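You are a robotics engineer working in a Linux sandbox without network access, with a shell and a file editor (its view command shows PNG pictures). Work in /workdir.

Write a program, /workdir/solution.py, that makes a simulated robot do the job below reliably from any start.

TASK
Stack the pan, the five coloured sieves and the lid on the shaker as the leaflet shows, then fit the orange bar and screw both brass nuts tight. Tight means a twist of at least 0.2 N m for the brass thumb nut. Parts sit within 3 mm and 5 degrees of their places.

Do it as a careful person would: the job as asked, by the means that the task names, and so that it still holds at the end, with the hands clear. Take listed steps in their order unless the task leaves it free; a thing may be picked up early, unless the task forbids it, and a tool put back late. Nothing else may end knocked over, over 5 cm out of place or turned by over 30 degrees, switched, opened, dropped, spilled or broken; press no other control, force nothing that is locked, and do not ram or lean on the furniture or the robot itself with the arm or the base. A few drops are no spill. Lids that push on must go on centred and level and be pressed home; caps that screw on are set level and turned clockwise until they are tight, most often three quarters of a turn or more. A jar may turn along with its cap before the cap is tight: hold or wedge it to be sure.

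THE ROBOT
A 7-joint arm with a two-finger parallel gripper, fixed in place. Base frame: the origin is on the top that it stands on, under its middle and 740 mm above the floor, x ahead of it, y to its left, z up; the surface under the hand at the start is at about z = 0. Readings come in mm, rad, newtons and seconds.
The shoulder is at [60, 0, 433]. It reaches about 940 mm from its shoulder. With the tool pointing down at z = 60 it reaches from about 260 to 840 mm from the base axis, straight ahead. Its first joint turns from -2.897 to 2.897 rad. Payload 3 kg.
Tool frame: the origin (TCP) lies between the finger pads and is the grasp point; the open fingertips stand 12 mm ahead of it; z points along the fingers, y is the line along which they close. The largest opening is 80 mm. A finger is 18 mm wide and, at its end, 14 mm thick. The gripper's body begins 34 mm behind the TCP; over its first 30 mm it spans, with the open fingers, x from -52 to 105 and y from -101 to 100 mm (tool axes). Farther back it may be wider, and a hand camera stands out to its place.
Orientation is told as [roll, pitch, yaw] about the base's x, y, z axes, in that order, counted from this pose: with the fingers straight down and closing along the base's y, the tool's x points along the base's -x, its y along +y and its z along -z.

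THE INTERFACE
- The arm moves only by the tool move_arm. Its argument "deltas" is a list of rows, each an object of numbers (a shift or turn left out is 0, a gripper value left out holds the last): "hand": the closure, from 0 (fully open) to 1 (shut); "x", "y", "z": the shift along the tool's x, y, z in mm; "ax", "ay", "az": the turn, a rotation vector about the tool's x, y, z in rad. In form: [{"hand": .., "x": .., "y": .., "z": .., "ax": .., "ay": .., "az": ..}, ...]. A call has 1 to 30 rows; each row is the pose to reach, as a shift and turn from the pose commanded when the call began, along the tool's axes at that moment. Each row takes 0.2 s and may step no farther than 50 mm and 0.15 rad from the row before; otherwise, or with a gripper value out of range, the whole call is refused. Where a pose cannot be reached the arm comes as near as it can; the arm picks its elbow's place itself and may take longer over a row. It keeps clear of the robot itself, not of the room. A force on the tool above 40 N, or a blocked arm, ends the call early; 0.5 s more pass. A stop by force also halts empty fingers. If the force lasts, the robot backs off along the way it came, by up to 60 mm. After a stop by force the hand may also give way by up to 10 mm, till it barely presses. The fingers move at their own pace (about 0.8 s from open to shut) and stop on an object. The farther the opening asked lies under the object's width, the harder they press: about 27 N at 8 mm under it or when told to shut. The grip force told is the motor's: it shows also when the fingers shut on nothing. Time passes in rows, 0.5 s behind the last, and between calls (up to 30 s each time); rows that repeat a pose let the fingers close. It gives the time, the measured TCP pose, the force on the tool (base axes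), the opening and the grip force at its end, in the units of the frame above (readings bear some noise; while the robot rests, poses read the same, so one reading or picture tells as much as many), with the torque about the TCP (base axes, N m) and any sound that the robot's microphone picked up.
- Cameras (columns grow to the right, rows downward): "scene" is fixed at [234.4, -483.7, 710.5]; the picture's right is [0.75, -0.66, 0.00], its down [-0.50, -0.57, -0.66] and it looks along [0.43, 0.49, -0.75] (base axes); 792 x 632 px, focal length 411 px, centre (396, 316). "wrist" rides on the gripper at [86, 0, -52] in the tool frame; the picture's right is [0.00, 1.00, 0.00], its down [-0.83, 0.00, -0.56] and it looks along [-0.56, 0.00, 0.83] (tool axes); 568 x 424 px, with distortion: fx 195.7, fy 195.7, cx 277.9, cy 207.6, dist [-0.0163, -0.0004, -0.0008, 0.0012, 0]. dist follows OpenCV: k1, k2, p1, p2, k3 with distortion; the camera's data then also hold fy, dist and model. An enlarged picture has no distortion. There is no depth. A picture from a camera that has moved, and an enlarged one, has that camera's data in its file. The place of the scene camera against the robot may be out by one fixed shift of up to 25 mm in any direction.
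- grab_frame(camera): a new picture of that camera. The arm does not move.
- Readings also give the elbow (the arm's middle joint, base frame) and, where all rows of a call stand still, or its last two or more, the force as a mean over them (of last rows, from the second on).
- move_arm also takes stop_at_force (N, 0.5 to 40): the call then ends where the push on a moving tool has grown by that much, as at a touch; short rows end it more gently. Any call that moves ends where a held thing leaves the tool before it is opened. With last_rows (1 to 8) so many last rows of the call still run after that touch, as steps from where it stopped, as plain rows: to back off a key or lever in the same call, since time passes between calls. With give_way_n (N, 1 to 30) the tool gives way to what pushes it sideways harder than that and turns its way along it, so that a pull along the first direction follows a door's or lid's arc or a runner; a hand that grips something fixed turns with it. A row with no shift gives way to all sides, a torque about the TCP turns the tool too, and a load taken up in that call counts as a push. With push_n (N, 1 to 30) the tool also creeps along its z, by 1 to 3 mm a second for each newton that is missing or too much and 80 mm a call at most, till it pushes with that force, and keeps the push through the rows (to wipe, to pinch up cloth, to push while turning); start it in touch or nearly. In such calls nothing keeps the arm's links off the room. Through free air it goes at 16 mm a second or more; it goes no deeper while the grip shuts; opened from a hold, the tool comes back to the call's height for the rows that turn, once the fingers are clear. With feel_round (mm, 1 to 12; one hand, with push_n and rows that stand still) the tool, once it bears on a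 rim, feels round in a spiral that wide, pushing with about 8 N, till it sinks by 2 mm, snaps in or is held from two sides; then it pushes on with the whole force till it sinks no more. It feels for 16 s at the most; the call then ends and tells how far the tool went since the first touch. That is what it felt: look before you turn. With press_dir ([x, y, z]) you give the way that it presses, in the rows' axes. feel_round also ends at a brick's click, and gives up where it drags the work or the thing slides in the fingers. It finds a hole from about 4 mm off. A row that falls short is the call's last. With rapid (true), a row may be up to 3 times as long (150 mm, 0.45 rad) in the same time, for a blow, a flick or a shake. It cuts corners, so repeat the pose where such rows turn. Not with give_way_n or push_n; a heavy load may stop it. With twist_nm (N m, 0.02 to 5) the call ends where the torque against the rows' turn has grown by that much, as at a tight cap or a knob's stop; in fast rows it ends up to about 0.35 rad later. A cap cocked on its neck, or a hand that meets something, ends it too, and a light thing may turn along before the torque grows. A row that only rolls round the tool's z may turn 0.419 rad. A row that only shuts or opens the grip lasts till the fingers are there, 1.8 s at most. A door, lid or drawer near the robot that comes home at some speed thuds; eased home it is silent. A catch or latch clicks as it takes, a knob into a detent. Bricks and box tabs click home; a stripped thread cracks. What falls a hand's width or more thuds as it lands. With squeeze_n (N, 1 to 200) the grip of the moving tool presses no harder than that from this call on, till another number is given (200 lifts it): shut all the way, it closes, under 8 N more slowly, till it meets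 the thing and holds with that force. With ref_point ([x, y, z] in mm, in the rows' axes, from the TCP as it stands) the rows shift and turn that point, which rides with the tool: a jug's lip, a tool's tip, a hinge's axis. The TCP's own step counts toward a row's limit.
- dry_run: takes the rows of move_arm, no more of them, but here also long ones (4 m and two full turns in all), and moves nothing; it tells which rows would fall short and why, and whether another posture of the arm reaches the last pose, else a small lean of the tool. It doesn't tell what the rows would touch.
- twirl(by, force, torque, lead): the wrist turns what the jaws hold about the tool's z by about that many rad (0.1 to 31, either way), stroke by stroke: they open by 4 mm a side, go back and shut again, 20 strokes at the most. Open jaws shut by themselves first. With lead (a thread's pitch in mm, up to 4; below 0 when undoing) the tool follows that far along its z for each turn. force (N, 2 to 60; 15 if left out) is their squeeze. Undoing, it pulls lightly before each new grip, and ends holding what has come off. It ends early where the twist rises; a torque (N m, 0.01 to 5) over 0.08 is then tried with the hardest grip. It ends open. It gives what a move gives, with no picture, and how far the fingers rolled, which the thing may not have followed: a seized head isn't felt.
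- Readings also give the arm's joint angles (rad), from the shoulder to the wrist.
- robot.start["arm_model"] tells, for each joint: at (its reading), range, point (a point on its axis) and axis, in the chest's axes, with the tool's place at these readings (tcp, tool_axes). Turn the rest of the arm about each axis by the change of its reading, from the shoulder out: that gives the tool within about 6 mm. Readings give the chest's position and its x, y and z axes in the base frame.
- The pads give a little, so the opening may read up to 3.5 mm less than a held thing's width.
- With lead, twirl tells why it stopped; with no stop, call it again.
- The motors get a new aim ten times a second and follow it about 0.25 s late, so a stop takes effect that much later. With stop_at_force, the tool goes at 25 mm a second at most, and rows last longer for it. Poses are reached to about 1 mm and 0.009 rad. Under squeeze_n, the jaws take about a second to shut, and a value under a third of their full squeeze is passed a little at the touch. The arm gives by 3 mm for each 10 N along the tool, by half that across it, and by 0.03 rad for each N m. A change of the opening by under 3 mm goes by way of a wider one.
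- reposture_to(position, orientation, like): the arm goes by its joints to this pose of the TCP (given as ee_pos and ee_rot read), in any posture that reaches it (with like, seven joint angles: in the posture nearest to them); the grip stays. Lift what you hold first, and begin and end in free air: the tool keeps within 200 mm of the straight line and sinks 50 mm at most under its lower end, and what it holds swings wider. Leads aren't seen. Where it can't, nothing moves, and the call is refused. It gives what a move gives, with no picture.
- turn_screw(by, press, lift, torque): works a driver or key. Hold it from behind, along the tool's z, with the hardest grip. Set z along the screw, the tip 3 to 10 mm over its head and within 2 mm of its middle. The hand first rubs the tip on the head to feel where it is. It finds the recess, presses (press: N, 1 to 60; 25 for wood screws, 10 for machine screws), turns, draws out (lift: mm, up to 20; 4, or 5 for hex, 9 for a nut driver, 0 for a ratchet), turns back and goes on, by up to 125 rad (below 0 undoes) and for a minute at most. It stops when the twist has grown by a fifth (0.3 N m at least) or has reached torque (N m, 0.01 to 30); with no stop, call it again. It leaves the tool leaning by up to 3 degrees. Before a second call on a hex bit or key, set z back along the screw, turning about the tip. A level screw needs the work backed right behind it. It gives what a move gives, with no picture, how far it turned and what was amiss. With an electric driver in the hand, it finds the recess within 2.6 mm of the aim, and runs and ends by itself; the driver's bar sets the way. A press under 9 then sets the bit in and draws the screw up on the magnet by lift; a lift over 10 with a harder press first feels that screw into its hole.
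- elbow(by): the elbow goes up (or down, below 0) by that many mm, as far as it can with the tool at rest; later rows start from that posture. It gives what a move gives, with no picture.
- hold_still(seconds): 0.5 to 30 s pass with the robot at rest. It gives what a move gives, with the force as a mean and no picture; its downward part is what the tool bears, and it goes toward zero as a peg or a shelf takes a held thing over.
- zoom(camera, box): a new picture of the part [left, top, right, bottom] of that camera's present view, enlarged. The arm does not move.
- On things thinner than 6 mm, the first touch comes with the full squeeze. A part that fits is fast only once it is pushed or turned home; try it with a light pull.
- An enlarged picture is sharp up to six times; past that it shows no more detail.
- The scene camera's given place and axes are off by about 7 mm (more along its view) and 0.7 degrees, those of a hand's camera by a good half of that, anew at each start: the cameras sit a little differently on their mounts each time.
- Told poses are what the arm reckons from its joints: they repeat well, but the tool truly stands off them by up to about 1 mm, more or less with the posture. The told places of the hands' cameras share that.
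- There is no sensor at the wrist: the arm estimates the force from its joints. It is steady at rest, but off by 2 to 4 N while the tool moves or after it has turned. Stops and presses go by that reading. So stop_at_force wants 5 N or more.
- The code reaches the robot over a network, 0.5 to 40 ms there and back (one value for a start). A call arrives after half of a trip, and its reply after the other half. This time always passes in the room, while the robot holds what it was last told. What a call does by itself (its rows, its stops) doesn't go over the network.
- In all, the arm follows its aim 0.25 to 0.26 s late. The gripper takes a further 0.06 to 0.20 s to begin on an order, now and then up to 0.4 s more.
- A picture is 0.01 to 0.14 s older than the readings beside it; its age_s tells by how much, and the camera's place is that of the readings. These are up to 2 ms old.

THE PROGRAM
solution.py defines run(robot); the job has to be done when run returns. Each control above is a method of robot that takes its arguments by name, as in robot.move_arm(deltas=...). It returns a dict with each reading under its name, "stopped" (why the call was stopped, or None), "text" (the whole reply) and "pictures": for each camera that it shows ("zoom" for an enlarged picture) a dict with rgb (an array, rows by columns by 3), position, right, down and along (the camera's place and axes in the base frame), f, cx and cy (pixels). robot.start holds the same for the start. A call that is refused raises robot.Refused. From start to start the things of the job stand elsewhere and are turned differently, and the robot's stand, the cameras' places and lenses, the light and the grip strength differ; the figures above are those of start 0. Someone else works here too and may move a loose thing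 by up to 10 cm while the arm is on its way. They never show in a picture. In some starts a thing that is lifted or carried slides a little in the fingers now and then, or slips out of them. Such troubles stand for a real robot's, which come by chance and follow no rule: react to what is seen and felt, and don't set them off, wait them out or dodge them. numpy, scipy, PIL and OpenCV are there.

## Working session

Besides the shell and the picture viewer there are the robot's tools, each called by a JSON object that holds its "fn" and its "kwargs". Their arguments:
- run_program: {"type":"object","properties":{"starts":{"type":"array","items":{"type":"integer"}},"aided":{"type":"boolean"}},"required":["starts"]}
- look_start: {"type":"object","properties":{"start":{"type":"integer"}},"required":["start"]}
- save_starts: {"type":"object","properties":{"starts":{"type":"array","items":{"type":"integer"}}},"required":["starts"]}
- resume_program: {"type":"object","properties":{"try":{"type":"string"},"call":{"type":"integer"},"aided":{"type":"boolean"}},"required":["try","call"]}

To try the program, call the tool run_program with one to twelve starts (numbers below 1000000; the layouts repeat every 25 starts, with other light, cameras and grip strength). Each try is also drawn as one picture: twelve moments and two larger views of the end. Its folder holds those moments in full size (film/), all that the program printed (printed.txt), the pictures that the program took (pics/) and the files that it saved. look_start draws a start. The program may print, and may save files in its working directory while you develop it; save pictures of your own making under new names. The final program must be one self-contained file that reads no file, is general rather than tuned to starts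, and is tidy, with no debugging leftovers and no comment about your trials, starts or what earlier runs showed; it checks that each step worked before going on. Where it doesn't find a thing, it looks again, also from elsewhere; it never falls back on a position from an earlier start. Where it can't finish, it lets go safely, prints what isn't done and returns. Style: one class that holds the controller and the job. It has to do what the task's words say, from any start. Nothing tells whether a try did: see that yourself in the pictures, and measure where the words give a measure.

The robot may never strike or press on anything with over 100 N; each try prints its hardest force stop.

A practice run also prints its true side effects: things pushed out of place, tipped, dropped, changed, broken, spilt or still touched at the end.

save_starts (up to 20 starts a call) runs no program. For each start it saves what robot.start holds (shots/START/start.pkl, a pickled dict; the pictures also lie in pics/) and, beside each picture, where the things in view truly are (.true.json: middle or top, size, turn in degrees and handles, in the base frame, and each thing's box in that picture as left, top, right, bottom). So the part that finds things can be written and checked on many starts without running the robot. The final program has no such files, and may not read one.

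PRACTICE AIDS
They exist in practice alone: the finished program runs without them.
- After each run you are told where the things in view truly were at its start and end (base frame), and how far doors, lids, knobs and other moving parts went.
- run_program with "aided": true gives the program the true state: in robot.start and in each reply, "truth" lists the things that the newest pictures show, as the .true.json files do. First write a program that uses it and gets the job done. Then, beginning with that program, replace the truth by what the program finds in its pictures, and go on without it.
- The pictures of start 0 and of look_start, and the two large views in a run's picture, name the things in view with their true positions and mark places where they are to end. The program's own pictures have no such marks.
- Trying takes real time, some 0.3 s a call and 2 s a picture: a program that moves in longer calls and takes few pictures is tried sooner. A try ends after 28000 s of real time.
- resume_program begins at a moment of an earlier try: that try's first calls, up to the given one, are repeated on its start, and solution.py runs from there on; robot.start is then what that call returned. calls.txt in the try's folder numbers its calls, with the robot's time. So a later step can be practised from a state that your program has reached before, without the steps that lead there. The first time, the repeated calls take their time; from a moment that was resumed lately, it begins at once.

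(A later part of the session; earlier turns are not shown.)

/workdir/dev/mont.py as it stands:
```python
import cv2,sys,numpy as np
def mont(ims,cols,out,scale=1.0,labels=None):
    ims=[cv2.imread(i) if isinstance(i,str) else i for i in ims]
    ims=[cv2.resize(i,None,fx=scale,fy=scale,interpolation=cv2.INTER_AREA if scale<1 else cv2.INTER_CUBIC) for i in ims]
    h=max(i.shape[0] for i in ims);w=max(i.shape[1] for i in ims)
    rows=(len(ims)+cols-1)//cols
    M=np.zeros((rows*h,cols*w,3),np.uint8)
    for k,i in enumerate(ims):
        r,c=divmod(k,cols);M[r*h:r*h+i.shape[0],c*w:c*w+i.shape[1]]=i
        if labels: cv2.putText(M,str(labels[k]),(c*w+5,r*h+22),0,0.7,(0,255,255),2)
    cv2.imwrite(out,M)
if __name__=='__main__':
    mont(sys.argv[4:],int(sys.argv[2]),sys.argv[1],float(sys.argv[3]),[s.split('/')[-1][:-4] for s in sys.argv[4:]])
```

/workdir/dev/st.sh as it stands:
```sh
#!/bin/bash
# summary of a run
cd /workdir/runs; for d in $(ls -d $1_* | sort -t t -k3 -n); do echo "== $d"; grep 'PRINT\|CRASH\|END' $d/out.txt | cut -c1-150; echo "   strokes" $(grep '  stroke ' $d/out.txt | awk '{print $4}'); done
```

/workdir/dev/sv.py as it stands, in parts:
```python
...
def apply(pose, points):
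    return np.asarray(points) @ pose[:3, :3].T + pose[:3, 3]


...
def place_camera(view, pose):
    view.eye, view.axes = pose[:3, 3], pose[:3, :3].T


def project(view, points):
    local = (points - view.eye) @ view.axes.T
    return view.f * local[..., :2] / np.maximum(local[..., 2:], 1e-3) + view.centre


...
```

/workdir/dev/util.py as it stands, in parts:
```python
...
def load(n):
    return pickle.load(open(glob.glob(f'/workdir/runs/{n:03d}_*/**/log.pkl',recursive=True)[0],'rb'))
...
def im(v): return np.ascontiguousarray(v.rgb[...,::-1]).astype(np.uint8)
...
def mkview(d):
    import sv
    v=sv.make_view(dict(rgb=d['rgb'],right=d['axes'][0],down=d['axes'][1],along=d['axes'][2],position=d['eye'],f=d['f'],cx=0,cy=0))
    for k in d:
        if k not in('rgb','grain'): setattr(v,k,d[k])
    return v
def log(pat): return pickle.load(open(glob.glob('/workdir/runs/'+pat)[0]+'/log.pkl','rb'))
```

{"fn": "run_program", "kwargs": {"starts": [5,14,2,12,19,15,18,21]}}

```text
start 5: the program ran to its end; ended at 563 s after 390 calls; force stops 0; side effects: none; picture: runs/028_start5/film.png
truly, at the start (base frame, mm): sieve pan middle [750.0, 258.0, 15.0], turned 9.0 degrees; blue sieve middle [233.0, 109.0, 15.0], turned -36.0 degrees; green sieve middle [576.0, 79.0, 15.0], turned 68.0 degrees; yellow sieve middle [324.0, 335.0, 15.0], turned 124.0 degrees; red sieve middle [432.0, 17.0, 15.0], turned -89.0 degrees; black sieve middle [203.0, 266.0, 15.0], turned -89.0 degrees; sieve lid middle [627.0, 220.0, 14.0], turned 17.0 degrees; clamp bar middle [478.0, 345.0, 6.0], turned -36.0 degrees; brass thumb nut middle [766.0, 23.0, 7.0], turned 129.0 degrees; brass thumb nut middle [723.0, 373.0, 7.0], turned -150.0 degrees; sieve leaflet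 middle [478.0, 526.0, 133.0], turned 1.0 degrees
truly, at the end (base frame, mm): sieve pan middle [460.0, 205.0, 51.0], turned 117.0 degrees; blue sieve middle [460.0, 205.0, 75.0], turned -112.0 degrees; green sieve middle [460.0, 205.0, 99.0], turned 68.0 degrees; yellow sieve middle [460.0, 205.0, 123.0], turned 48.0 degrees; red sieve middle [460.0, 205.0, 147.0], turned -90.0 degrees; black sieve middle [460.0, 204.0, 171.0], turned -165.0 degrees; sieve lid middle [460.0, 204.0, 194.0], turned -28.0 degrees; clamp bar middle [461.0, 205.0, 214.0], turned 0.0 degrees; brass thumb nut middle [534.0, 205.0, 227.0], turned 135.0 degrees; brass thumb nut middle [386.0, 205.0, 227.0], turned -174.0 degrees; sieve leaflet middle [478.0, 526.0, 133.0], turned 1.0 degrees; bearing bar middle [827.0, 215.0, 15.0], turned 0.0 degrees

start 14: the program ran to its end; ended at 565 s after 400 calls; force stops 0; side effects: none; picture: runs/028_start14/film.png
truly, at the start (base frame, mm): sieve pan middle [326.0, -735.0, 15.0], turned 62.0 degrees; blue sieve middle [12.0, -177.0, 15.0], turned -117.0 degrees; green sieve middle [24.0, -604.0, 15.0], turned -15.0 degrees; yellow sieve middle [216.0, -275.0, 15.0], turned 150.0 degrees; red sieve middle [58.0, -287.0, 15.0], turned -68.0 degrees; black sieve middle [-65.0, -414.0, 15.0], turned 16.0 degrees; sieve lid middle [235.0, -625.0, 14.0], turned -90.0 degrees; clamp bar middle [239.0, -448.0, 6.0], turned -66.0 degrees; brass thumb nut middle [107.0, -645.0, 7.0], turned -167.0 degrees; brass thumb nut middle [-26.0, -791.0, 7.0], turned -84.0 degrees
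truly, at the end (base frame, mm): sieve pan middle [105.0, -460.0, 51.0], turned 108.0 degrees; blue sieve middle [105.0, -459.0, 75.0], turned 162.0 degrees; green sieve middle [105.0, -459.0, 99.0], turned 15.0 degrees; yellow sieve middle [105.0, -460.0, 123.0], turned 119.0 degrees; red sieve middle [105.0, -460.0, 147.0], turned -129.0 degrees; black sieve middle [106.0, -460.0, 171.0], turned 17.0 degrees; sieve lid middle [106.0, -461.0, 194.0], turned -105.0 degrees; clamp bar middle [105.0, -460.0, 214.0], turned -90.0 degrees; brass thumb nut middle [105.0, -386.0, 227.0], turned 123.0 degrees; brass thumb nut middle [105.0, -534.0, 227.0], turned -110.0 degrees; sieve leaflet middle [435.0, -424.0, 133.0], turned -96.0 degrees; bearing bar middle [115.0, -827.0, 15.0], turned -90.0 degrees

start 2: the program ran to its end; ended at 740 s after 480 calls; force stops 1, the hardest at 40 N; side effects: none; picture: runs/028_start2/film.png
truly, at the start (base frame, mm): sieve pan middle [740.0, -318.0, 15.0], turned -134.0 degrees; blue sieve middle [225.0, 31.0, 15.0], turned -63.0 degrees; green sieve middle [609.0, -359.0, 15.0], turned -97.0 degrees; yellow sieve middle [442.0, 24.0, 15.0], turned -169.0 degrees; red sieve middle [307.0, -156.0, 15.0], turned -22.0 degrees; black sieve middle [401.0, 179.0, 15.0], turned 12.0 degrees; sieve lid middle [660.0, -220.0, 14.0], turned 114.0 degrees; clamp bar middle [552.0, -99.0, 6.0], turned -45.0 degrees; brass thumb nut middle [474.0, -351.0, 7.0], turned 106.0 degrees; brass thumb nut middle [569.0, -180.0, 7.0], turned 69.0 degrees
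truly, at the end (base frame, mm): sieve pan middle [471.0, -180.0, 51.0], turned 74.0 degrees; blue sieve middle [471.0, -180.0, 75.0], turned 179.0 degrees; green sieve middle [470.0, -180.0, 99.0], turned -173.0 degrees; yellow sieve middle [471.0, -181.0, 123.0], turned 131.0 degrees; red sieve middle [471.0, -180.0, 147.0], turned -83.0 degrees; black sieve middle [470.0, -181.0, 171.0], turned -63.0 degrees; sieve lid middle [470.0, -180.0, 194.0], turned 129.0 degrees; clamp bar middle [470.0, -181.0, 214.0], turned -45.0 degrees; brass thumb nut middle [418.0, -128.0, 227.0], turned 62.0 degrees; brass thumb nut middle [569.0, -180.0, 7.0], turned 69.0 degrees

start 12: the program ran to its end; ended at 239 s after 164 calls; force stops 0; side effects: none; picture: runs/028_start12/film.png
truly, at the start (base frame, mm): sieve pan middle [305.0, 786.0, 15.0], turned 36.0 degrees; blue sieve middle [-45.0, 263.0, 15.0], turned 26.0 degrees; green sieve middle [332.0, 575.0, 15.0], turned -45.0 degrees; yellow sieve middle [316.0, 352.0, 15.0], turned -178.0 degrees; red sieve middle [108.0, 298.0, 15.0], turned 53.0 degrees; black sieve middle [-170.0, 388.0, 15.0], turned 54.0 degrees; sieve lid middle [219.0, 677.0, 14.0], turned 18.0 degrees; clamp bar middle [48.0, 528.0, 6.0], turned 26.0 degrees; brass thumb nut middle [457.0, 462.0, 7.0], turned 45.0 degrees; brass thumb nut middle [476.0, 601.0, 7.0], turned 116.0 degrees
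truly, at the end (base frame, mm): sieve pan middle [180.0, 470.0, 51.0], turned -134.0 degrees; blue sieve middle [-6.0, 498.0, 27.0], turned -29.0 degrees; green sieve middle [332.0, 575.0, 15.0], turned -45.0 degrees; yellow sieve middle [316.0, 352.0, 15.0], turned -178.0 degrees; red sieve middle [108.0, 298.0, 15.0], turned 53.0 degrees; black sieve middle [-170.0, 388.0, 15.0], turned 54.0 degrees; sieve lid middle [219.0, 677.0, 14.0], turned 18.0 degrees; clamp bar middle [48.0, 528.0, 6.0], turned 26.0 degrees; brass thumb nut middle [457.0, 462.0, 7.0], turned 45.0 degrees; brass thumb nut middle [476.0, 601.0, 7.0], turned 116.0 degrees; sieve leaflet middle [11.0, 716.0, 133.0], turned 46.0 degrees; yellow t-shirt middle [-270.0, 241.0, 35.0], its own corners (two of the hem, then the upper outer ends) [[-323.0, 301.0, 2.0], [-257.0, 261.0, 1.0], [-327.0, 160.0, 1.0], [-261.0, 336.0, 3.0]], the middle of its top edge [-242.0, 139.0, 2.0], 17% lying open

start 19: the program ran to its end; ended at 365 s after 221 calls; force stops 0; side effects: none; picture: runs/028_start19/film.png
truly, at the start (base frame, mm): sieve pan middle [780.0, -347.0, 15.0], turned -48.0 degrees; blue sieve middle [248.0, -24.0, 15.0], turned -62.0 degrees; green sieve middle [421.0, -413.0, 15.0], turned -117.0 degrees; yellow sieve middle [479.0, -57.0, 15.0], turned -19.0 degrees; red sieve middle [305.0, -283.0, 15.0], turned 169.0 degrees; black sieve middle [351.0, 44.0, 15.0], turned -32.0 degrees; sieve lid middle [711.0, -242.0, 14.0], turned -75.0 degrees; clamp bar middle [468.0, -287.0, 6.0], turned 133.0 degrees; brass thumb nut middle [607.0, -468.0, 7.0], turned -156.0 degrees; brass thumb nut middle [638.0, -413.0, 7.0], turned 12.0 degrees; yellow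 t-shirt middle [277.0, 234.0, 35.0], its own corners (two of the hem, then the upper outer ends) [[337.0, 288.0, 2.0], [296.0, 221.0, 1.0], [195.0, 292.0, 1.0], [371.0, 225.0, 3.0]], the middle of its top edge [174.0, 206.0, 2.0], 17% lying open
truly, at the end (base frame, mm): sieve pan middle [506.0, -216.0, 51.0], turned 12.0 degrees; blue sieve middle [505.0, -216.0, 75.0], turned -48.0 degrees; green sieve middle [505.0, -216.0, 99.0], turned -87.0 degrees; yellow sieve middle [506.0, -215.0, 123.0], turned 34.0 degrees; red sieve middle [505.0, -216.0, 147.0], turned 169.0 degrees; black sieve middle [505.0, -216.0, 171.0], turned -91.0 degrees; sieve lid middle [506.0, -215.0, 194.0], turned -60.0 degrees; clamp bar middle [468.0, -287.0, 6.0], turned 133.0 degrees; brass thumb nut middle [607.0, -468.0, 7.0], turned -156.0 degrees; brass thumb nut middle [638.0, -413.0, 7.0], turned 12.0 degrees

start 15: the program ran to its end; ended at 609 s after 415 calls; force stops 0; side effects: none; picture: runs/028_start15/film.png
truly, at the start (base frame, mm): sieve pan middle [757.0, 303.0, 15.0], turned 97.0 degrees; blue sieve middle [277.0, 146.0, 15.0], turned 130.0 degrees; green sieve middle [585.0, 9.0, 15.0], turned 108.0 degrees; yellow sieve middle [318.0, 293.0, 15.0], turned 26.0 degrees; red sieve middle [455.0, 68.0, 15.0], turned -117.0 degrees; black sieve middle [141.0, 243.0, 15.0], turned 10.0 degrees; sieve lid middle [712.0, 104.0, 14.0], turned -72.0 degrees; clamp bar middle [496.0, 344.0, 6.0], turned -20.0 degrees; brass thumb nut middle [667.0, 308.0, 7.0], turned -94.0 degrees; brass thumb nut middle [688.0, 381.0, 7.0], turned 16.0 degrees; sieve leaflet middle [387.0, 533.0, 133.0], turned -4.0 degrees
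truly, at the end (base frame, mm): sieve pan middle [460.0, 205.0, 51.0], turned 170.0 degrees; blue sieve middle [460.0, 205.0, 75.0], turned -20.0 degrees; green sieve middle [460.0, 205.0, 99.0], turned 123.0 degrees; yellow sieve middle [460.0, 205.0, 123.0], turned 26.0 degrees; red sieve middle [460.0, 205.0, 147.0], turned -117.0 degrees; black sieve middle [460.0, 205.0, 171.0], turned 29.0 degrees; sieve lid middle [461.0, 205.0, 194.0], turned -42.0 degrees; clamp bar middle [460.0, 205.0, 214.0], turned -180.0 degrees; brass thumb nut middle [386.0, 205.0, 227.0], turned -116.0 degrees; brass thumb nut middle [534.0, 205.0, 227.0], turned -16.0 degrees; bearing bar middle [827.0, 215.0, 15.0], turned 0.0 degrees; sieve leaflet middle [387.0, 533.0, 133.0], turned -4.0 degrees

start 18: the program ran to its end; ended at 463 s after 341 calls; force stops 0; side effects: none; picture: runs/028_start18/film.png
truly, at the start (base frame, mm): sieve pan middle [741.0, 333.0, 15.0], turned 144.0 degrees; blue sieve middle [277.0, 144.0, 15.0], turned -51.0 degrees; green sieve middle [637.0, -4.0, 15.0], turned -62.0 degrees; yellow sieve middle [340.0, 340.0, 15.0], turned -140.0 degrees; red sieve middle [484.0, 35.0, 15.0], turned 163.0 degrees; black sieve middle [160.0, 388.0, 15.0], turned -24.0 degrees; sieve lid middle [650.0, 211.0, 14.0], turned -177.0 degrees; clamp bar middle [577.0, 342.0, 6.0], turned 174.0 degrees; brass thumb nut middle [610.0, 113.0, 7.0], turned 162.0 degrees; brass thumb nut middle [758.0, 69.0, 7.0], turned -175.0 degrees; sieve leaflet middle [505.0, 532.0, 133.0], turned 0.0 degrees
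truly, at the end (base frame, mm): sieve pan middle [460.0, 205.0, 51.0], turned -140.0 degrees; blue sieve middle [459.0, 205.0, 75.0], turned 158.0 degrees; green sieve middle [460.0, 205.0, 99.0], turned -47.0 degrees; yellow sieve middle [460.0, 205.0, 123.0], turned 145.0 degrees; red sieve middle [460.0, 205.0, 147.0], turned 161.0 degrees; black sieve middle [460.0, 205.0, 171.0], turned -85.0 degrees; sieve lid middle [461.0, 206.0, 194.0], turned -160.0 degrees; clamp bar middle [460.0, 205.0, 214.0], turned -180.0 degrees; brass thumb nut middle [386.0, 205.0, 227.0], turned 126.0 degrees; brass thumb nut middle [720.0, -9.0, 14.0], turned 35.0 degrees; bearing bar middle [827.0, 215.0, 15.0], turned 0.0 degrees

start 21: the program ran to its end; ended at 641 s after 420 calls; force stops 0; side effects: none; picture: runs/028_start21/film.png
truly, at the start (base frame, mm): sieve pan middle [390.0, -362.0, 15.0], turned 61.0 degrees; blue sieve middle [211.0, 34.0, 15.0], turned -72.0 degrees; green sieve middle [608.0, -154.0, 15.0], turned 62.0 degrees; yellow sieve middle [321.0, -42.0, 15.0], turned -80.0 degrees; red sieve middle [482.0, -5.0, 15.0], turned -93.0 degrees; black sieve middle [349.0, 133.0, 15.0], turned 76.0 degrees; sieve lid middle [620.0, -321.0, 14.0], turned -10.0 degrees; clamp bar middle [760.0, -220.0, 6.0], turned 164.0 degrees; brass thumb nut middle [462.0, -298.0, 7.0], turned -136.0 degrees; brass thumb nut middle [492.0, -506.0, 7.0], turned -179.0 degrees
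truly, at the end (base frame, mm): sieve pan middle [435.0, -145.0, 51.0], turned 168.0 degrees; blue sieve middle [434.0, -145.0, 75.0], turned -10.0 degrees; green sieve middle [435.0, -145.0, 99.0], turned -172.0 degrees; yellow sieve middle [435.0, -145.0, 123.0], turned 101.0 degrees; red sieve middle [435.0, -145.0, 147.0], turned -3.0 degrees; black sieve middle [435.0, -145.0, 171.0], turned 1.0 degrees; sieve lid middle [435.0, -145.0, 194.0], turned -52.0 degrees; clamp bar middle [434.0, -145.0, 214.0], turned 135.0 degrees; brass thumb nut middle [383.0, -93.0, 227.0], turned -42.0 degrees; brass thumb nut middle [487.0, -197.0, 227.0], turned -165.0 degrees; bearing bar middle [701.0, -397.0, 15.0], turned -45.0 degrees; sieve leaflet middle [632.0, 132.0, 133.0], turned -40.0 degrees
```

```bash
cd /workdir/dev && ./st.sh 028; grep -h bearings ../runs/028*/out.txt; for s in 12 19 18 2; do echo "--- $s"; tail -14 ../runs/028_start$s/out.txt | grep -v '^ *File\|^    [a-z]\|\^\^' | cut -c1-200; done; grep -h 'slide' ../runs/028*/out.txt | cut -c1-200
```

```text
== 028_start2
  47.4 PRINT the pan isn't where it was seen
  87.4 PRINT the pan needs another grip
 155.7 PRINT the blue needs another grip
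 419.6 PRINT the arm fell short of its goal
 677.1 PRINT the hand can't get at the nut
 697.0 PRINT the hand can't get at the nut
 717.6 PRINT the hand can't get at the nut
 739.5 PRINT the hand can't get at the nut
 739.5 CRASH Traceback (most recent call last):
 739.5 END grip 20.1 real 889 shaker [ 470.42 -180.38] -45.1
   strokes 0.26+ 0.24+ 0.17+ 0.35+
== 028_start5
  48.0 PRINT the pan isn't where it was seen
 562.9 PRINT done 10
 562.9 END grip 40.8 real 575 shaker [460.06 204.86] 0.1
   strokes 0.45+ 0.48+
== 028_start12
  66.7 PRINT the pan needs another grip
 130.9 PRINT the blue needs another grip
 160.8 PRINT the blue slipped out of the fingers
 180.2 PRINT the blue isn't where it was seen
 200.2 PRINT the blue isn't where it was seen
 219.6 PRINT the blue isn't where it was seen
 238.9 PRINT the blue isn't where it was seen
 238.9 CRASH Traceback (most recent call last):
 238.9 END grip 43.7 real 328 shaker [180.02 470.2 ] 45.0
   strokes
== 028_start14
  94.6 PRINT the blue needs another grip
 565.3 PRINT done 10
 565.3 END grip 31.6 real 620 shaker [ 104.33 -459.69] -90.0
   strokes 0.58+ 0.65+
== 028_start15
 217.9 PRINT the black has shifted in the fingers
 228.9 PRINT the black needs another grip
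 470.1 PRINT the nut isn't where it was seen
 609.2 PRINT done 10
 609.2 END grip 27.9 real 667 shaker [460.14 204.55] -0.1
   strokes 0.34+ 0.34+
== 028_start18
 425.9 PRINT the nut slipped out of the fingers
 462.9 PRINT the nut is nowhere to be seen
 462.9 CRASH Traceback (most recent call last):
 462.9 END grip 20.8 real 515 shaker [460.39 205.37] -0.0
   strokes 0.33+
== 028_start19
 265.7 PRINT the hand can't get at the bar
 300.0 PRINT the hand can't get at the bar
 332.4 PRINT the hand can't get at the bar
 364.9 PRINT the hand can't get at the bar
 364.9 CRASH Traceback (most recent call last):
 364.9 END grip 29.3 real 579 shaker [ 505.78 -215.75] -45.0
   strokes
== 028_start21
 105.4 PRINT the blue needs another grip
 375.0 PRINT the nut slipped out of the fingers
 640.9 PRINT done 10
 640.9 END grip 27.6 real 671 shaker [ 434.78 -144.91] -44.9
   strokes 0.35+ 0.36+
  31.1  bearings mount [-3.02 -2.3  -7.34  3.66  0.63 -2.74] drift [ 0.05 -0.06] q 0.92 (0.1,-0.1,0.3|z 0.000,-0.000,1.0|x 0)
  28.2  bearings mount [-3.4  -3.75  1.74  2.4   2.92 -1.81] drift [-0.28  0.77] q 0.91 (-0.3,0.8,0.3|z 0.000,-0.000,1.0|x -0)
  30.7  bearings mount [ 3.63  4.37 -2.85  0.57 -4.27  5.28] drift [-0.04 -0.01] q 0.87 (-0.0,-0.0,-0.1|z 0.000,0.000,1.0|x -0)
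  30.3  bearings mount [-3.59  3.16  0.95  6.28 -4.1   2.47] drift [ 0.31 -0.1 ] q 0.84 (0.3,-0.1,0.0|z -0.000,-0.000,1.0|x -0)
  30.1  bearings mount [-3.74  3.7  -5.63 -4.84 -1.88 -2.3 ] drift [ 0.13 -0.11] q 0.87 (0.1,-0.1,-0.2|z 0.000,0.000,1.0|x -0)
  29.0  bearings mount [ 1.17  3.21 -0.67 -3.15  0.57 -5.12] drift [ 0.16 -0.05] q 0.90 (0.2,-0.0,-0.1|z 0.000,0.000,1.0|x -0)
  29.8  bearings mount [ 2.21  3.37 -2.86  1.32  5.37 -4.59] drift [0.03 0.02] q 0.80 (0.0,0.0,0.0|z 0.000,-0.000,1.0|x -0)
  31.6  bearings mount [  1.78  -0.43  -7.83   1.36   0.34 -11.96] drift [ 0.51 -0.42] q 0.87 (0.5,-0.4,-0.4|z -0.000,0.000,1.0|x 0)
--- 12
KeyError: 'give up'

 238.9 END grip 43.7 real 328 shaker [180.02 470.2 ] 45.0
--- 19
KeyError: 'give up'

 364.9 END grip 29.3 real 579 shaker [ 505.78 -215.75] -45.0
--- 18
KeyError: 'give up'

 462.9 END grip 20.8 real 515 shaker [460.39 205.37] -0.0
--- 2
KeyError: 'give up'

 739.5 END grip 20.1 real 889 shaker [ 470.42 -180.38] -45.1
 265.7  plan plan_slide 41.7s None
 300.0  plan plan_slide 45.1s None
 332.4  plan plan_slide 52.8s None
 364.9  plan plan_slide 42.0s None
    self.slide_clear(part)
  File "solution.py", line 1182, in slide_clear
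 363.1  plan plan_slide 56.5s ('35.5', '(0.0,114.5,74.0|z 0.000,-0.000,-1.0|x 112)', '(-220.0,100.0,24.0|z 0.000,-0.000,-1.0|x 112)', '[ 0.01  0.64 -0.15  2.29  0.39  0.23  1.5 ]')
 400.9   meas 75 hover_over/slide_clear/pick_up bar q0.97 (-0.1,114.5,-0.5|z -0.000,0.003,1.0|x 0) d [-0.1  0.  -0.5]
 409.1    mv slide_clear [-0.  -0.2 -3.3 -1.  -0.   0.7] [-1.9, 1.1, 7.4] 0.0
 418.5    mv slide_clear [ 0.6  2.2 -3.2 -5.   1.  -0.3] [0.3, -1.0, 20.0] 0.0
 677.1  plan plan_slide 12.7s None
 697.0  plan plan_slide 13.2s None
 717.6  plan plan_slide 14.3s None
 739.5  plan plan_slide 13.7s None
    self.slide_clear(part)
  File "solution.py", line 1182, in slide_clear
```

```bash
cd /workdir/dev && awk '$1>355 && $1<470' ../runs/028_start2/out.txt | cut -c1-260; echo; awk '$1>100 && $1<181' ../runs/028_start12/out.txt | cut -c1-300; echo; awk '$1>405' ../runs/028_start18/out.txt | grep '^ *[0-9]' | cut -c1-260;  awk '$1>200 && $1<245' ../runs/028_start15/out.txt | cut -c1-200
```

```text
 358.1    mv lower_onto [ 0.4  0.3 -0.5  1.6  6.6 -0.2] [0.2, 0.6, 0.3] 23.4
 358.1   meas 73 measure_held/lower_onto lid q0.80 (-0.5,-0.1,180.2|z 0.006,0.004,1.0|x 15) d [-0.  0.  0.]
 360.5   meas 74  lid q0.86 (-0.5,-0.0,180.0|z 0.002,0.005,1.0|x 15) d [-0.5  0.1 -0. ]
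 363.1 FIT bar
 363.1  plan plan_grasp 0.7s None
 363.1  plan plan_slide 56.5s ('35.5', '(0.0,114.5,74.0|z 0.000,-0.000,-1.0|x 112)', '(-220.0,100.0,24.0|z 0.000,-0.000,-1.0|x 112)', '[ 0.01  0.64 -0.15  2.29  0.39  0.23  1.5 ]')
 394.4   route 1.5s (-0.0,130.0,320.0|z -0.000,0.000,-1.0|x 129)
 400.9   meas 75 hover_over/slide_clear/pick_up bar q0.97 (-0.1,114.5,-0.5|z -0.000,0.003,1.0|x 0) d [-0.1  0.  -0.5]
 409.1    mv slide_clear [-0.  -0.2 -3.3 -1.  -0.   0.7] [-1.9, 1.1, 7.4] 0.0
 418.5    mv slide_clear [ 0.6  2.2 -3.2 -5.   1.  -0.3] [0.3, -1.0, 20.0] 0.0
 419.6 PRINT the arm fell short of its goal
 422.0 FIT bar
 422.0   route 0.3s (-125.0,0.0,320.0|z 0.000,0.000,-1.0|x -70)
 428.6  survey 12.4s bar(-218.6,101.9,0.0) nut(124.0,-119.0,0.0) nut(70.1,69.4,0.0) leaflet [  6. 303. 132.] clutter 871
 428.6  plan plan_grasp 0.0s ('7.3', '(-218.6,101.9,64.5|z -0.000,-0.000,-1.0|x 0)', '(-218.6,101.9,14.5|z -0.000,-0.000,-1.0|x 0)', '[ 0.14  0.53  0.    2.79  0.   -0.18 -2.21]')
 436.0   route 0.5s (-218.6,101.9,130.0|z 0.000,0.000,-1.0|x 0)
 439.7   meas 82 hover_over/pick_up/pick_up bar q1.00 (-218.8,102.0,-0.4|z -0.003,0.000,1.0|x 0) d [-0.2  0.1 -0.4]
 445.4  plan plan_delivery 0.1s ('4.5', '(-0.1,-124.7,269.3|z 0.000,-0.003,-1.0|x 0)', '(-0.1,0.3,222.3|z 0.000,-0.003,-1.0|x 0)', '[-0.52 -0.09 -0.18  2.66 -0.03  0.57 -3.03]')
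 445.4   route 1.2s (-125.0,130.0,110.0|z 0.000,0.000,-1.0|x -11) (250.0,130.0,110.0|z 0.000,0.000,-1.0|x 17) (125.0,-130.0,200.0|z -0.000,0.000,-1.0|x -3)
 455.7   meas 83 measure_held bar q0.86 (0.5,-125.2,255.3|z -0.003,-0.005,1.0|x -0) d [-0.   0.3 -0.2]
 457.6   meas 84 measure_held/lower_onto bar q0.92 (-0.5,1.0,254.3|z -0.003,0.005,1.0|x 0) d [ 0.  -0.1  0. ]
 465.9    mv lower_onto [-0.4 -0.2 -0.4  0.3  6.6 -2.5] [1.9, 0.1, -1.4] 23.7
 465.9   meas 85 measure_held/lower_onto bar q0.94 (-0.6,0.3,207.8|z 0.005,-0.007,1.0|x 0) d [-0.3  0.1 -0.3]
 468.3   meas 86  bar q0.92 (-0.2,0.2,207.8|z -0.002,-0.002,1.0|x 0) d [-0.2  0.2 -0.2]
 468.3 FIT nut
 468.3  plan plan_grasp 0.4s ('15.5', '(124.0,-119.0,64.5|z -0.000,0.000,-1.0|x -15)', '(124.0,-119.0,14.5|z -0.000,0.000,-1.0|x -15)', '[-1.43  0.91  0.64  2.06 -1.08  0.56 -2.09]')

 101.3    mv lower_onto [-0.5 -0.4 -0.7 -1.5  1.7 -2.4] [1.3, 0.8, 0.3] 2.9
 101.3   meas 28 measure_held/lower_onto pan q0.89 (-0.3,0.2,36.5|z -0.001,0.001,1.0|x 90) d [-0.1 -0.2  0.2]
 103.7   meas 29  pan q0.92 (-0.4,0.3,36.3|z 0.000,0.001,1.0|x 90) d [0.3 0.5 0.3]
 105.5 FIT blue
 105.5  plan plan_grasp 3.7s ('60.8', '(-324.4,45.1,79.8|z -0.621,-0.359,-0.7|x -150)', '(-324.4,45.1,29.8|z -0.621,-0.359,-0.7|x -150)', '[1.25 0.65 0.51 2.47 0.05 0.82 0.43]')
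 110.0   route 0.5s (-125.0,-130.0,200.0|z 0.000,0.000,-1.0|x 177)
 117.0   meas 30 hover_over/pick_up/pick_up blue q0.90 (-305.9,12.7,0.6|z 0.002,-0.001,1.0|x 0) d [ 0.1 -0.4  0.6]
 122.5  plan plan_delivery 0.4s None
 122.5  plan set_down 0.1s ('12.4', '(-248.6,96.4,79.7|z -0.696,-0.168,-0.7|x -166)', '(-248.6,96.4,29.7|z -0.696,-0.168,-0.7|x -166)', '[1.05 0.77 0.58 2.27 0.04 0.88 0.58]')
 124.4   meas 31 measure_held/set_down blue q0.89 (-241.4,60.9,50.7|z -0.005,0.011,1.0|x -16) d [-1.7 -0.4  1.3]
 130.9 PRINT the blue needs another grip
 133.2 FIT blue
 133.2   route 0.4s (-125.0,130.0,200.0|z 0.000,0.000,-1.0|x -57)
 138.2  survey 19.3s lid(173.9,118.9,0.0) bar(-52.4,134.0,0.0) blue(-239.3,60.0,0.0) green(181.3,-32.9,0.0) red(-172.9,-70.9,0.0) yellow(12.3,-180.4,0.0) black(-305.6,190.1,0.0) nut(190.5,-201.7,0.0) nut(302.1,-116.7,0.0) leaflet [ 60. 267. 132.] clutter 1089
 138.2  plan plan_grasp 0.4s ('14.7', '(-203.6,50.4,77.0|z 0.000,0.000,-1.0|x -105)', '(-203.6,50.4,27.0|z 0.000,0.000,-1.0|x -105)', '[ 1.72  0.49 -0.03  2.71 -0.19 -0.06 -0.21]')
 148.7   route 1.2s (-125.0,130.0,200.0|z 0.000,0.000,-1.0|x -116)
 153.0   meas 38 hover_over/pick_up/pick_up blue q0.94 (-239.8,59.4,0.3|z 0.000,0.001,1.0|x -0) d [-0.5 -0.6  0.3]
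 158.4  plan plan_delivery 0.3s ('5.4', '(0.5,-161.7,118.1|z -0.002,-0.000,-1.0|x -180)', '(0.5,-36.7,88.1|z -0.002,-0.000,-1.0|x -180)', '[ 0.86  0.4   0.08  2.59 -0.21  0.16  0.35]')
 158.4   route 1.3s (-125.0,130.0,110.0|z 0.000,0.000,-1.0|x -117) (250.0,-0.0,110.0|z -0.000,0.000,-1.0|x -180) (250.0,-130.0,110.0|z -0.000,0.000,-1.0|x 170)
 160.8 PRINT the blue slipped out of the fingers
 163.0 FIT blue
 165.5  survey 14.4s lid(173.1,119.1,0.0) green(180.5,-32.9,0.0) red(-173.1,-70.8,0.0) yellow(12.8,-180.6,0.0) blue(-115.4,162.6,0.0) bar(-53.4,134.3,0.0) black(-308.1,191.4,0.0) nut(302.1,-116.9,0.0) nut(190.8,-201.9,0.0) leaflet [ 60. 267. 132.] clutter 1058
 165.5  plan plan_grasp 0.7s ('16.4', '(-151.1,153.1,77.0|z -0.000,0.000,-1.0|x -75)', '(-151.1,153.1,27.0|z -0.000,0.000,-1.0|x -75)', '[ 1.68  0.6   0.06  2.37 -0.19  0.18 -0.71]')
 176.3   route 0.6s (-125.0,130.0,110.0|z 0.000,0.000,-1.0|x -57)
 180.2   meas 45 hover_over/pick_up/pick_up blue q0.39 (-112.6,157.4,-1.9|z 0.001,0.013,1.0|x -0) d [ 2.8 -5.2 -1.9]
 180.2 PRINT the blue isn't where it was seen

 410.2   stroke 0.9 0.33+ (-74.4,0.1,234.4
 411.1   meas 62 gauge/tighten nut q0.81 (-74.2,0.1,219.8|z -0.003,-0.001,1.0|x -15) d [-0.3  0.  -0.2]
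 411.1 FIT nut
 411.1  plan plan_grasp 0.2s ('4.6', '(299.2,-135.8,64.5|z -0.000,0.000,-1.0|x -30)', '(299.2,-135.8,14.5|z -0.000,0.000,-1.0|x -30)', '[ 0.1   1.03  0.    1.44 -0.    0.66 -2.52]')
 413.0   route 0.8s (0.0,0.0,320.0|z 0.000,0.000,-1.0|x -16)
 417.1   meas 63 hover_over/pick_up/pick_up nut q0.87 (298.4,-136.0,0.2|z -0.002,0.000,1.0|x 0) d [-0.8 -0.2  0.2]
 422.6  plan plan_delivery 1.3s ('2.9', '(73.5,-124.5,272.0|z 0.002,-0.001,-1.0|x -15)', '(73.5,0.5,242.0|z 0.002,-0.001,-1.0|x -15)', '[ 0.28  0.06 -0.11  2.46  0.01  0.62 -2.72]')
 425.9   NOTE travel (84.0,-124.3,269.1|z 0.011,-0.003,-1.0|x -15) [-1.1, 2.4, 0.2] 0.0 stopped: the held thing left the tool; the commanded pose is now the measured one
 425.9 PRINT the nut slipped out of the fingers
 428.1 FIT nut
 449.7  survey 36.2s leaflet [-40. 303. 132.] clutter 777
 449.7  plan plan_delivery 0.5s ('2.1', '(74.0,-125.0,292.0|z 0.000,0.000,-1.0|x -165)', '(74.0,-0.0,262.0|z 0.000,0.000,-1.0|x -165)', '[ 0.28  0.02 -0.11  2.45  0.    0.67 -0.1 ]')
 461.1   meas 88 look_at_seat/find nut q0.20 (60.0,-0.2,229.4|z 0.380,-0.129,0.9|x 17) d [-13.6   3.4  -3.1]
 462.9 PRINT the nut is nowhere to be seen
 462.9 CRASH Traceback (most recent call last):
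 462.9 END grip 20.8 real 515 shaker [460.39 205.37] -0.0
 201.4   meas 42 hover_over/pick_up/pick_up black q0.74 (-318.7,37.8,0.4|z -0.001,-0.000,1.0|x -0) d [-0.5  0.1  0.4]
 206.9  plan plan_delivery 0.5s ('16.3', '(0.2,-161.9,216.1|z -0.561,-0.001,-0.8|x 180)', '(0.2,-36.9,186.1|z -0.561,-0.001,-0.8|x 180)', '[ 0.18  0.28 -0.1   2.29  0.08  1.17  0.03]')
 206.9   route 2.9s (250.0,130.0,200.0|z -0.000,0.000,-1.0|x -141) (-0.0,-240.0,110.0|z -0.000,0.000,-1.0|x -173)
 217.9   meas 43 measure_held black q0.85 (1.6,-126.4,186.3|z -0.119,0.005,1.0|x -90) d [0.9 1.9 0.2]
 217.9 PRINT the black has shifted in the fingers
 219.1 FIT black
 219.1  plan plan_delivery 0.4s None
 219.1  plan set_down 0.1s ('11.0', '(124.6,-215.8,79.7|z -0.657,-0.046,-0.8|x -176)', '(124.6,-215.8,29.7|z -0.657,-0.046,-0.8|x -176)', '[ 0.04  0.93 -0.06  1.59 -0.    1.34 -0.08]')
 221.7   meas 44 measure_held/set_down black q0.90 (119.8,-180.0,49.8|z -0.005,-0.003,1.0|x -86) d [-0.1  0.  -0.2]
 228.9 PRINT the black needs another grip
 231.2 FIT black
 234.2  survey 15.5s lid(252.2,-101.2,0.0) bar(36.4,138.6,0.0) black(121.1,-180.2,0.0) nut(207.6,103.0,0.0) nut(228.3,176.0,0.0) leaflet [-76. 303. 132.] clutter 900
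 234.2  plan plan_grasp 0.5s ('5.4', '(85.4,-170.6,77.0|z 0.000,0.000,-1.0|x -105)', '(85.4,-170.6,27.0|z 0.000,0.000,-1.0|x -105)', '[ 0.07  0.6   0.    2.35 -0.    0.18 -1.24]')
```

View /workdir/runs/028_start2/film.png

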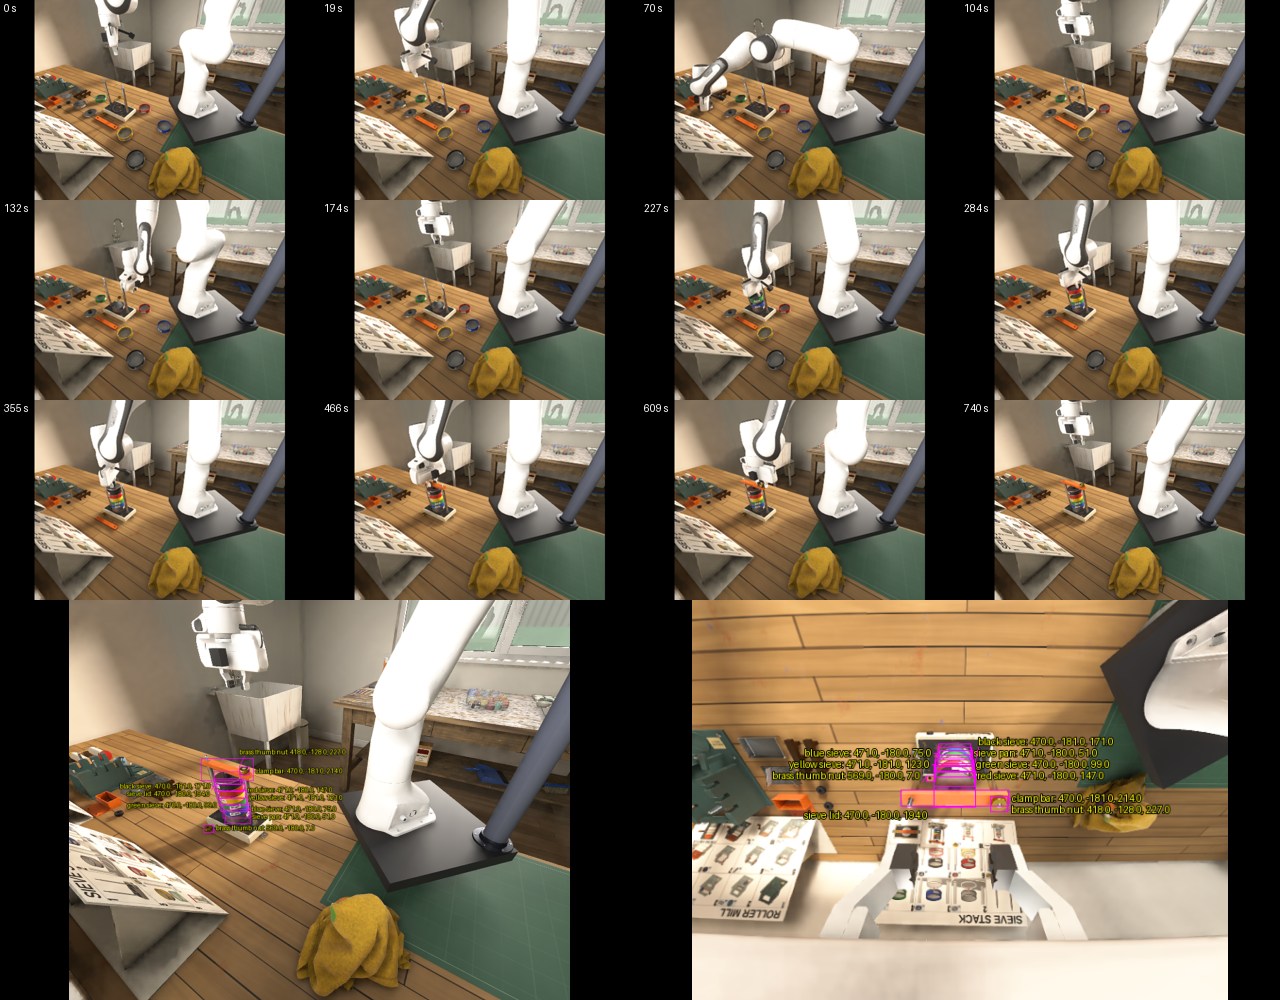

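```bash
cd /workdir/dev && cat > t19.py <<'EOF'
from sv import *
from util import *
S,L=log('028_start5'); M=pickle.load(open('../runs/028_start5/state.pkl','rb'))['mount']
ims=[]
def poly(img,v,P,col):
    u=project(v,apply(S,np.array(P,float)))*2+.5; cv2.polylines(img,[(u*8).astype(np.int32)],True,col,1,cv2.LINE_AA,3)
for i in (1,2,3,6,8,9):
    v=mkview(L[i]); place_camera(v,v.tool@M); img=cv2.resize(im(v),None,fx=2,fy=2,interpolation=cv2.INTER_CUBIC)
    for z,c in((0,(0,0,255)),(32,(0,255,0))): poly(img,v,[(94,52,z),(-94,52,z),(-94,-52,z),(94,-52,z)],c)
    poly(img,v,[(108,10,2),(-108,10,2),(-108,-10,2),(108,-10,2)],(255,0,0))
    poly(img,v,[(60+9*np.cos(a),-60,17+9*np.sin(a)) for a in np.arange(0,6.3,.3)],(255,0,255))
    u=project(v,apply(S,[0,0,20]))*2; x=int(np.clip(u[0]-390,0,img.shape[1]-780)); y=int(np.clip(u[1]-260,0,img.shape[0]-520)); ims.append(img[y:y+520,x:x+780])
mont(ims,2,'a.png',1,list('123456'))
EOF
python3 t19.py
```

```text
(no output)
```

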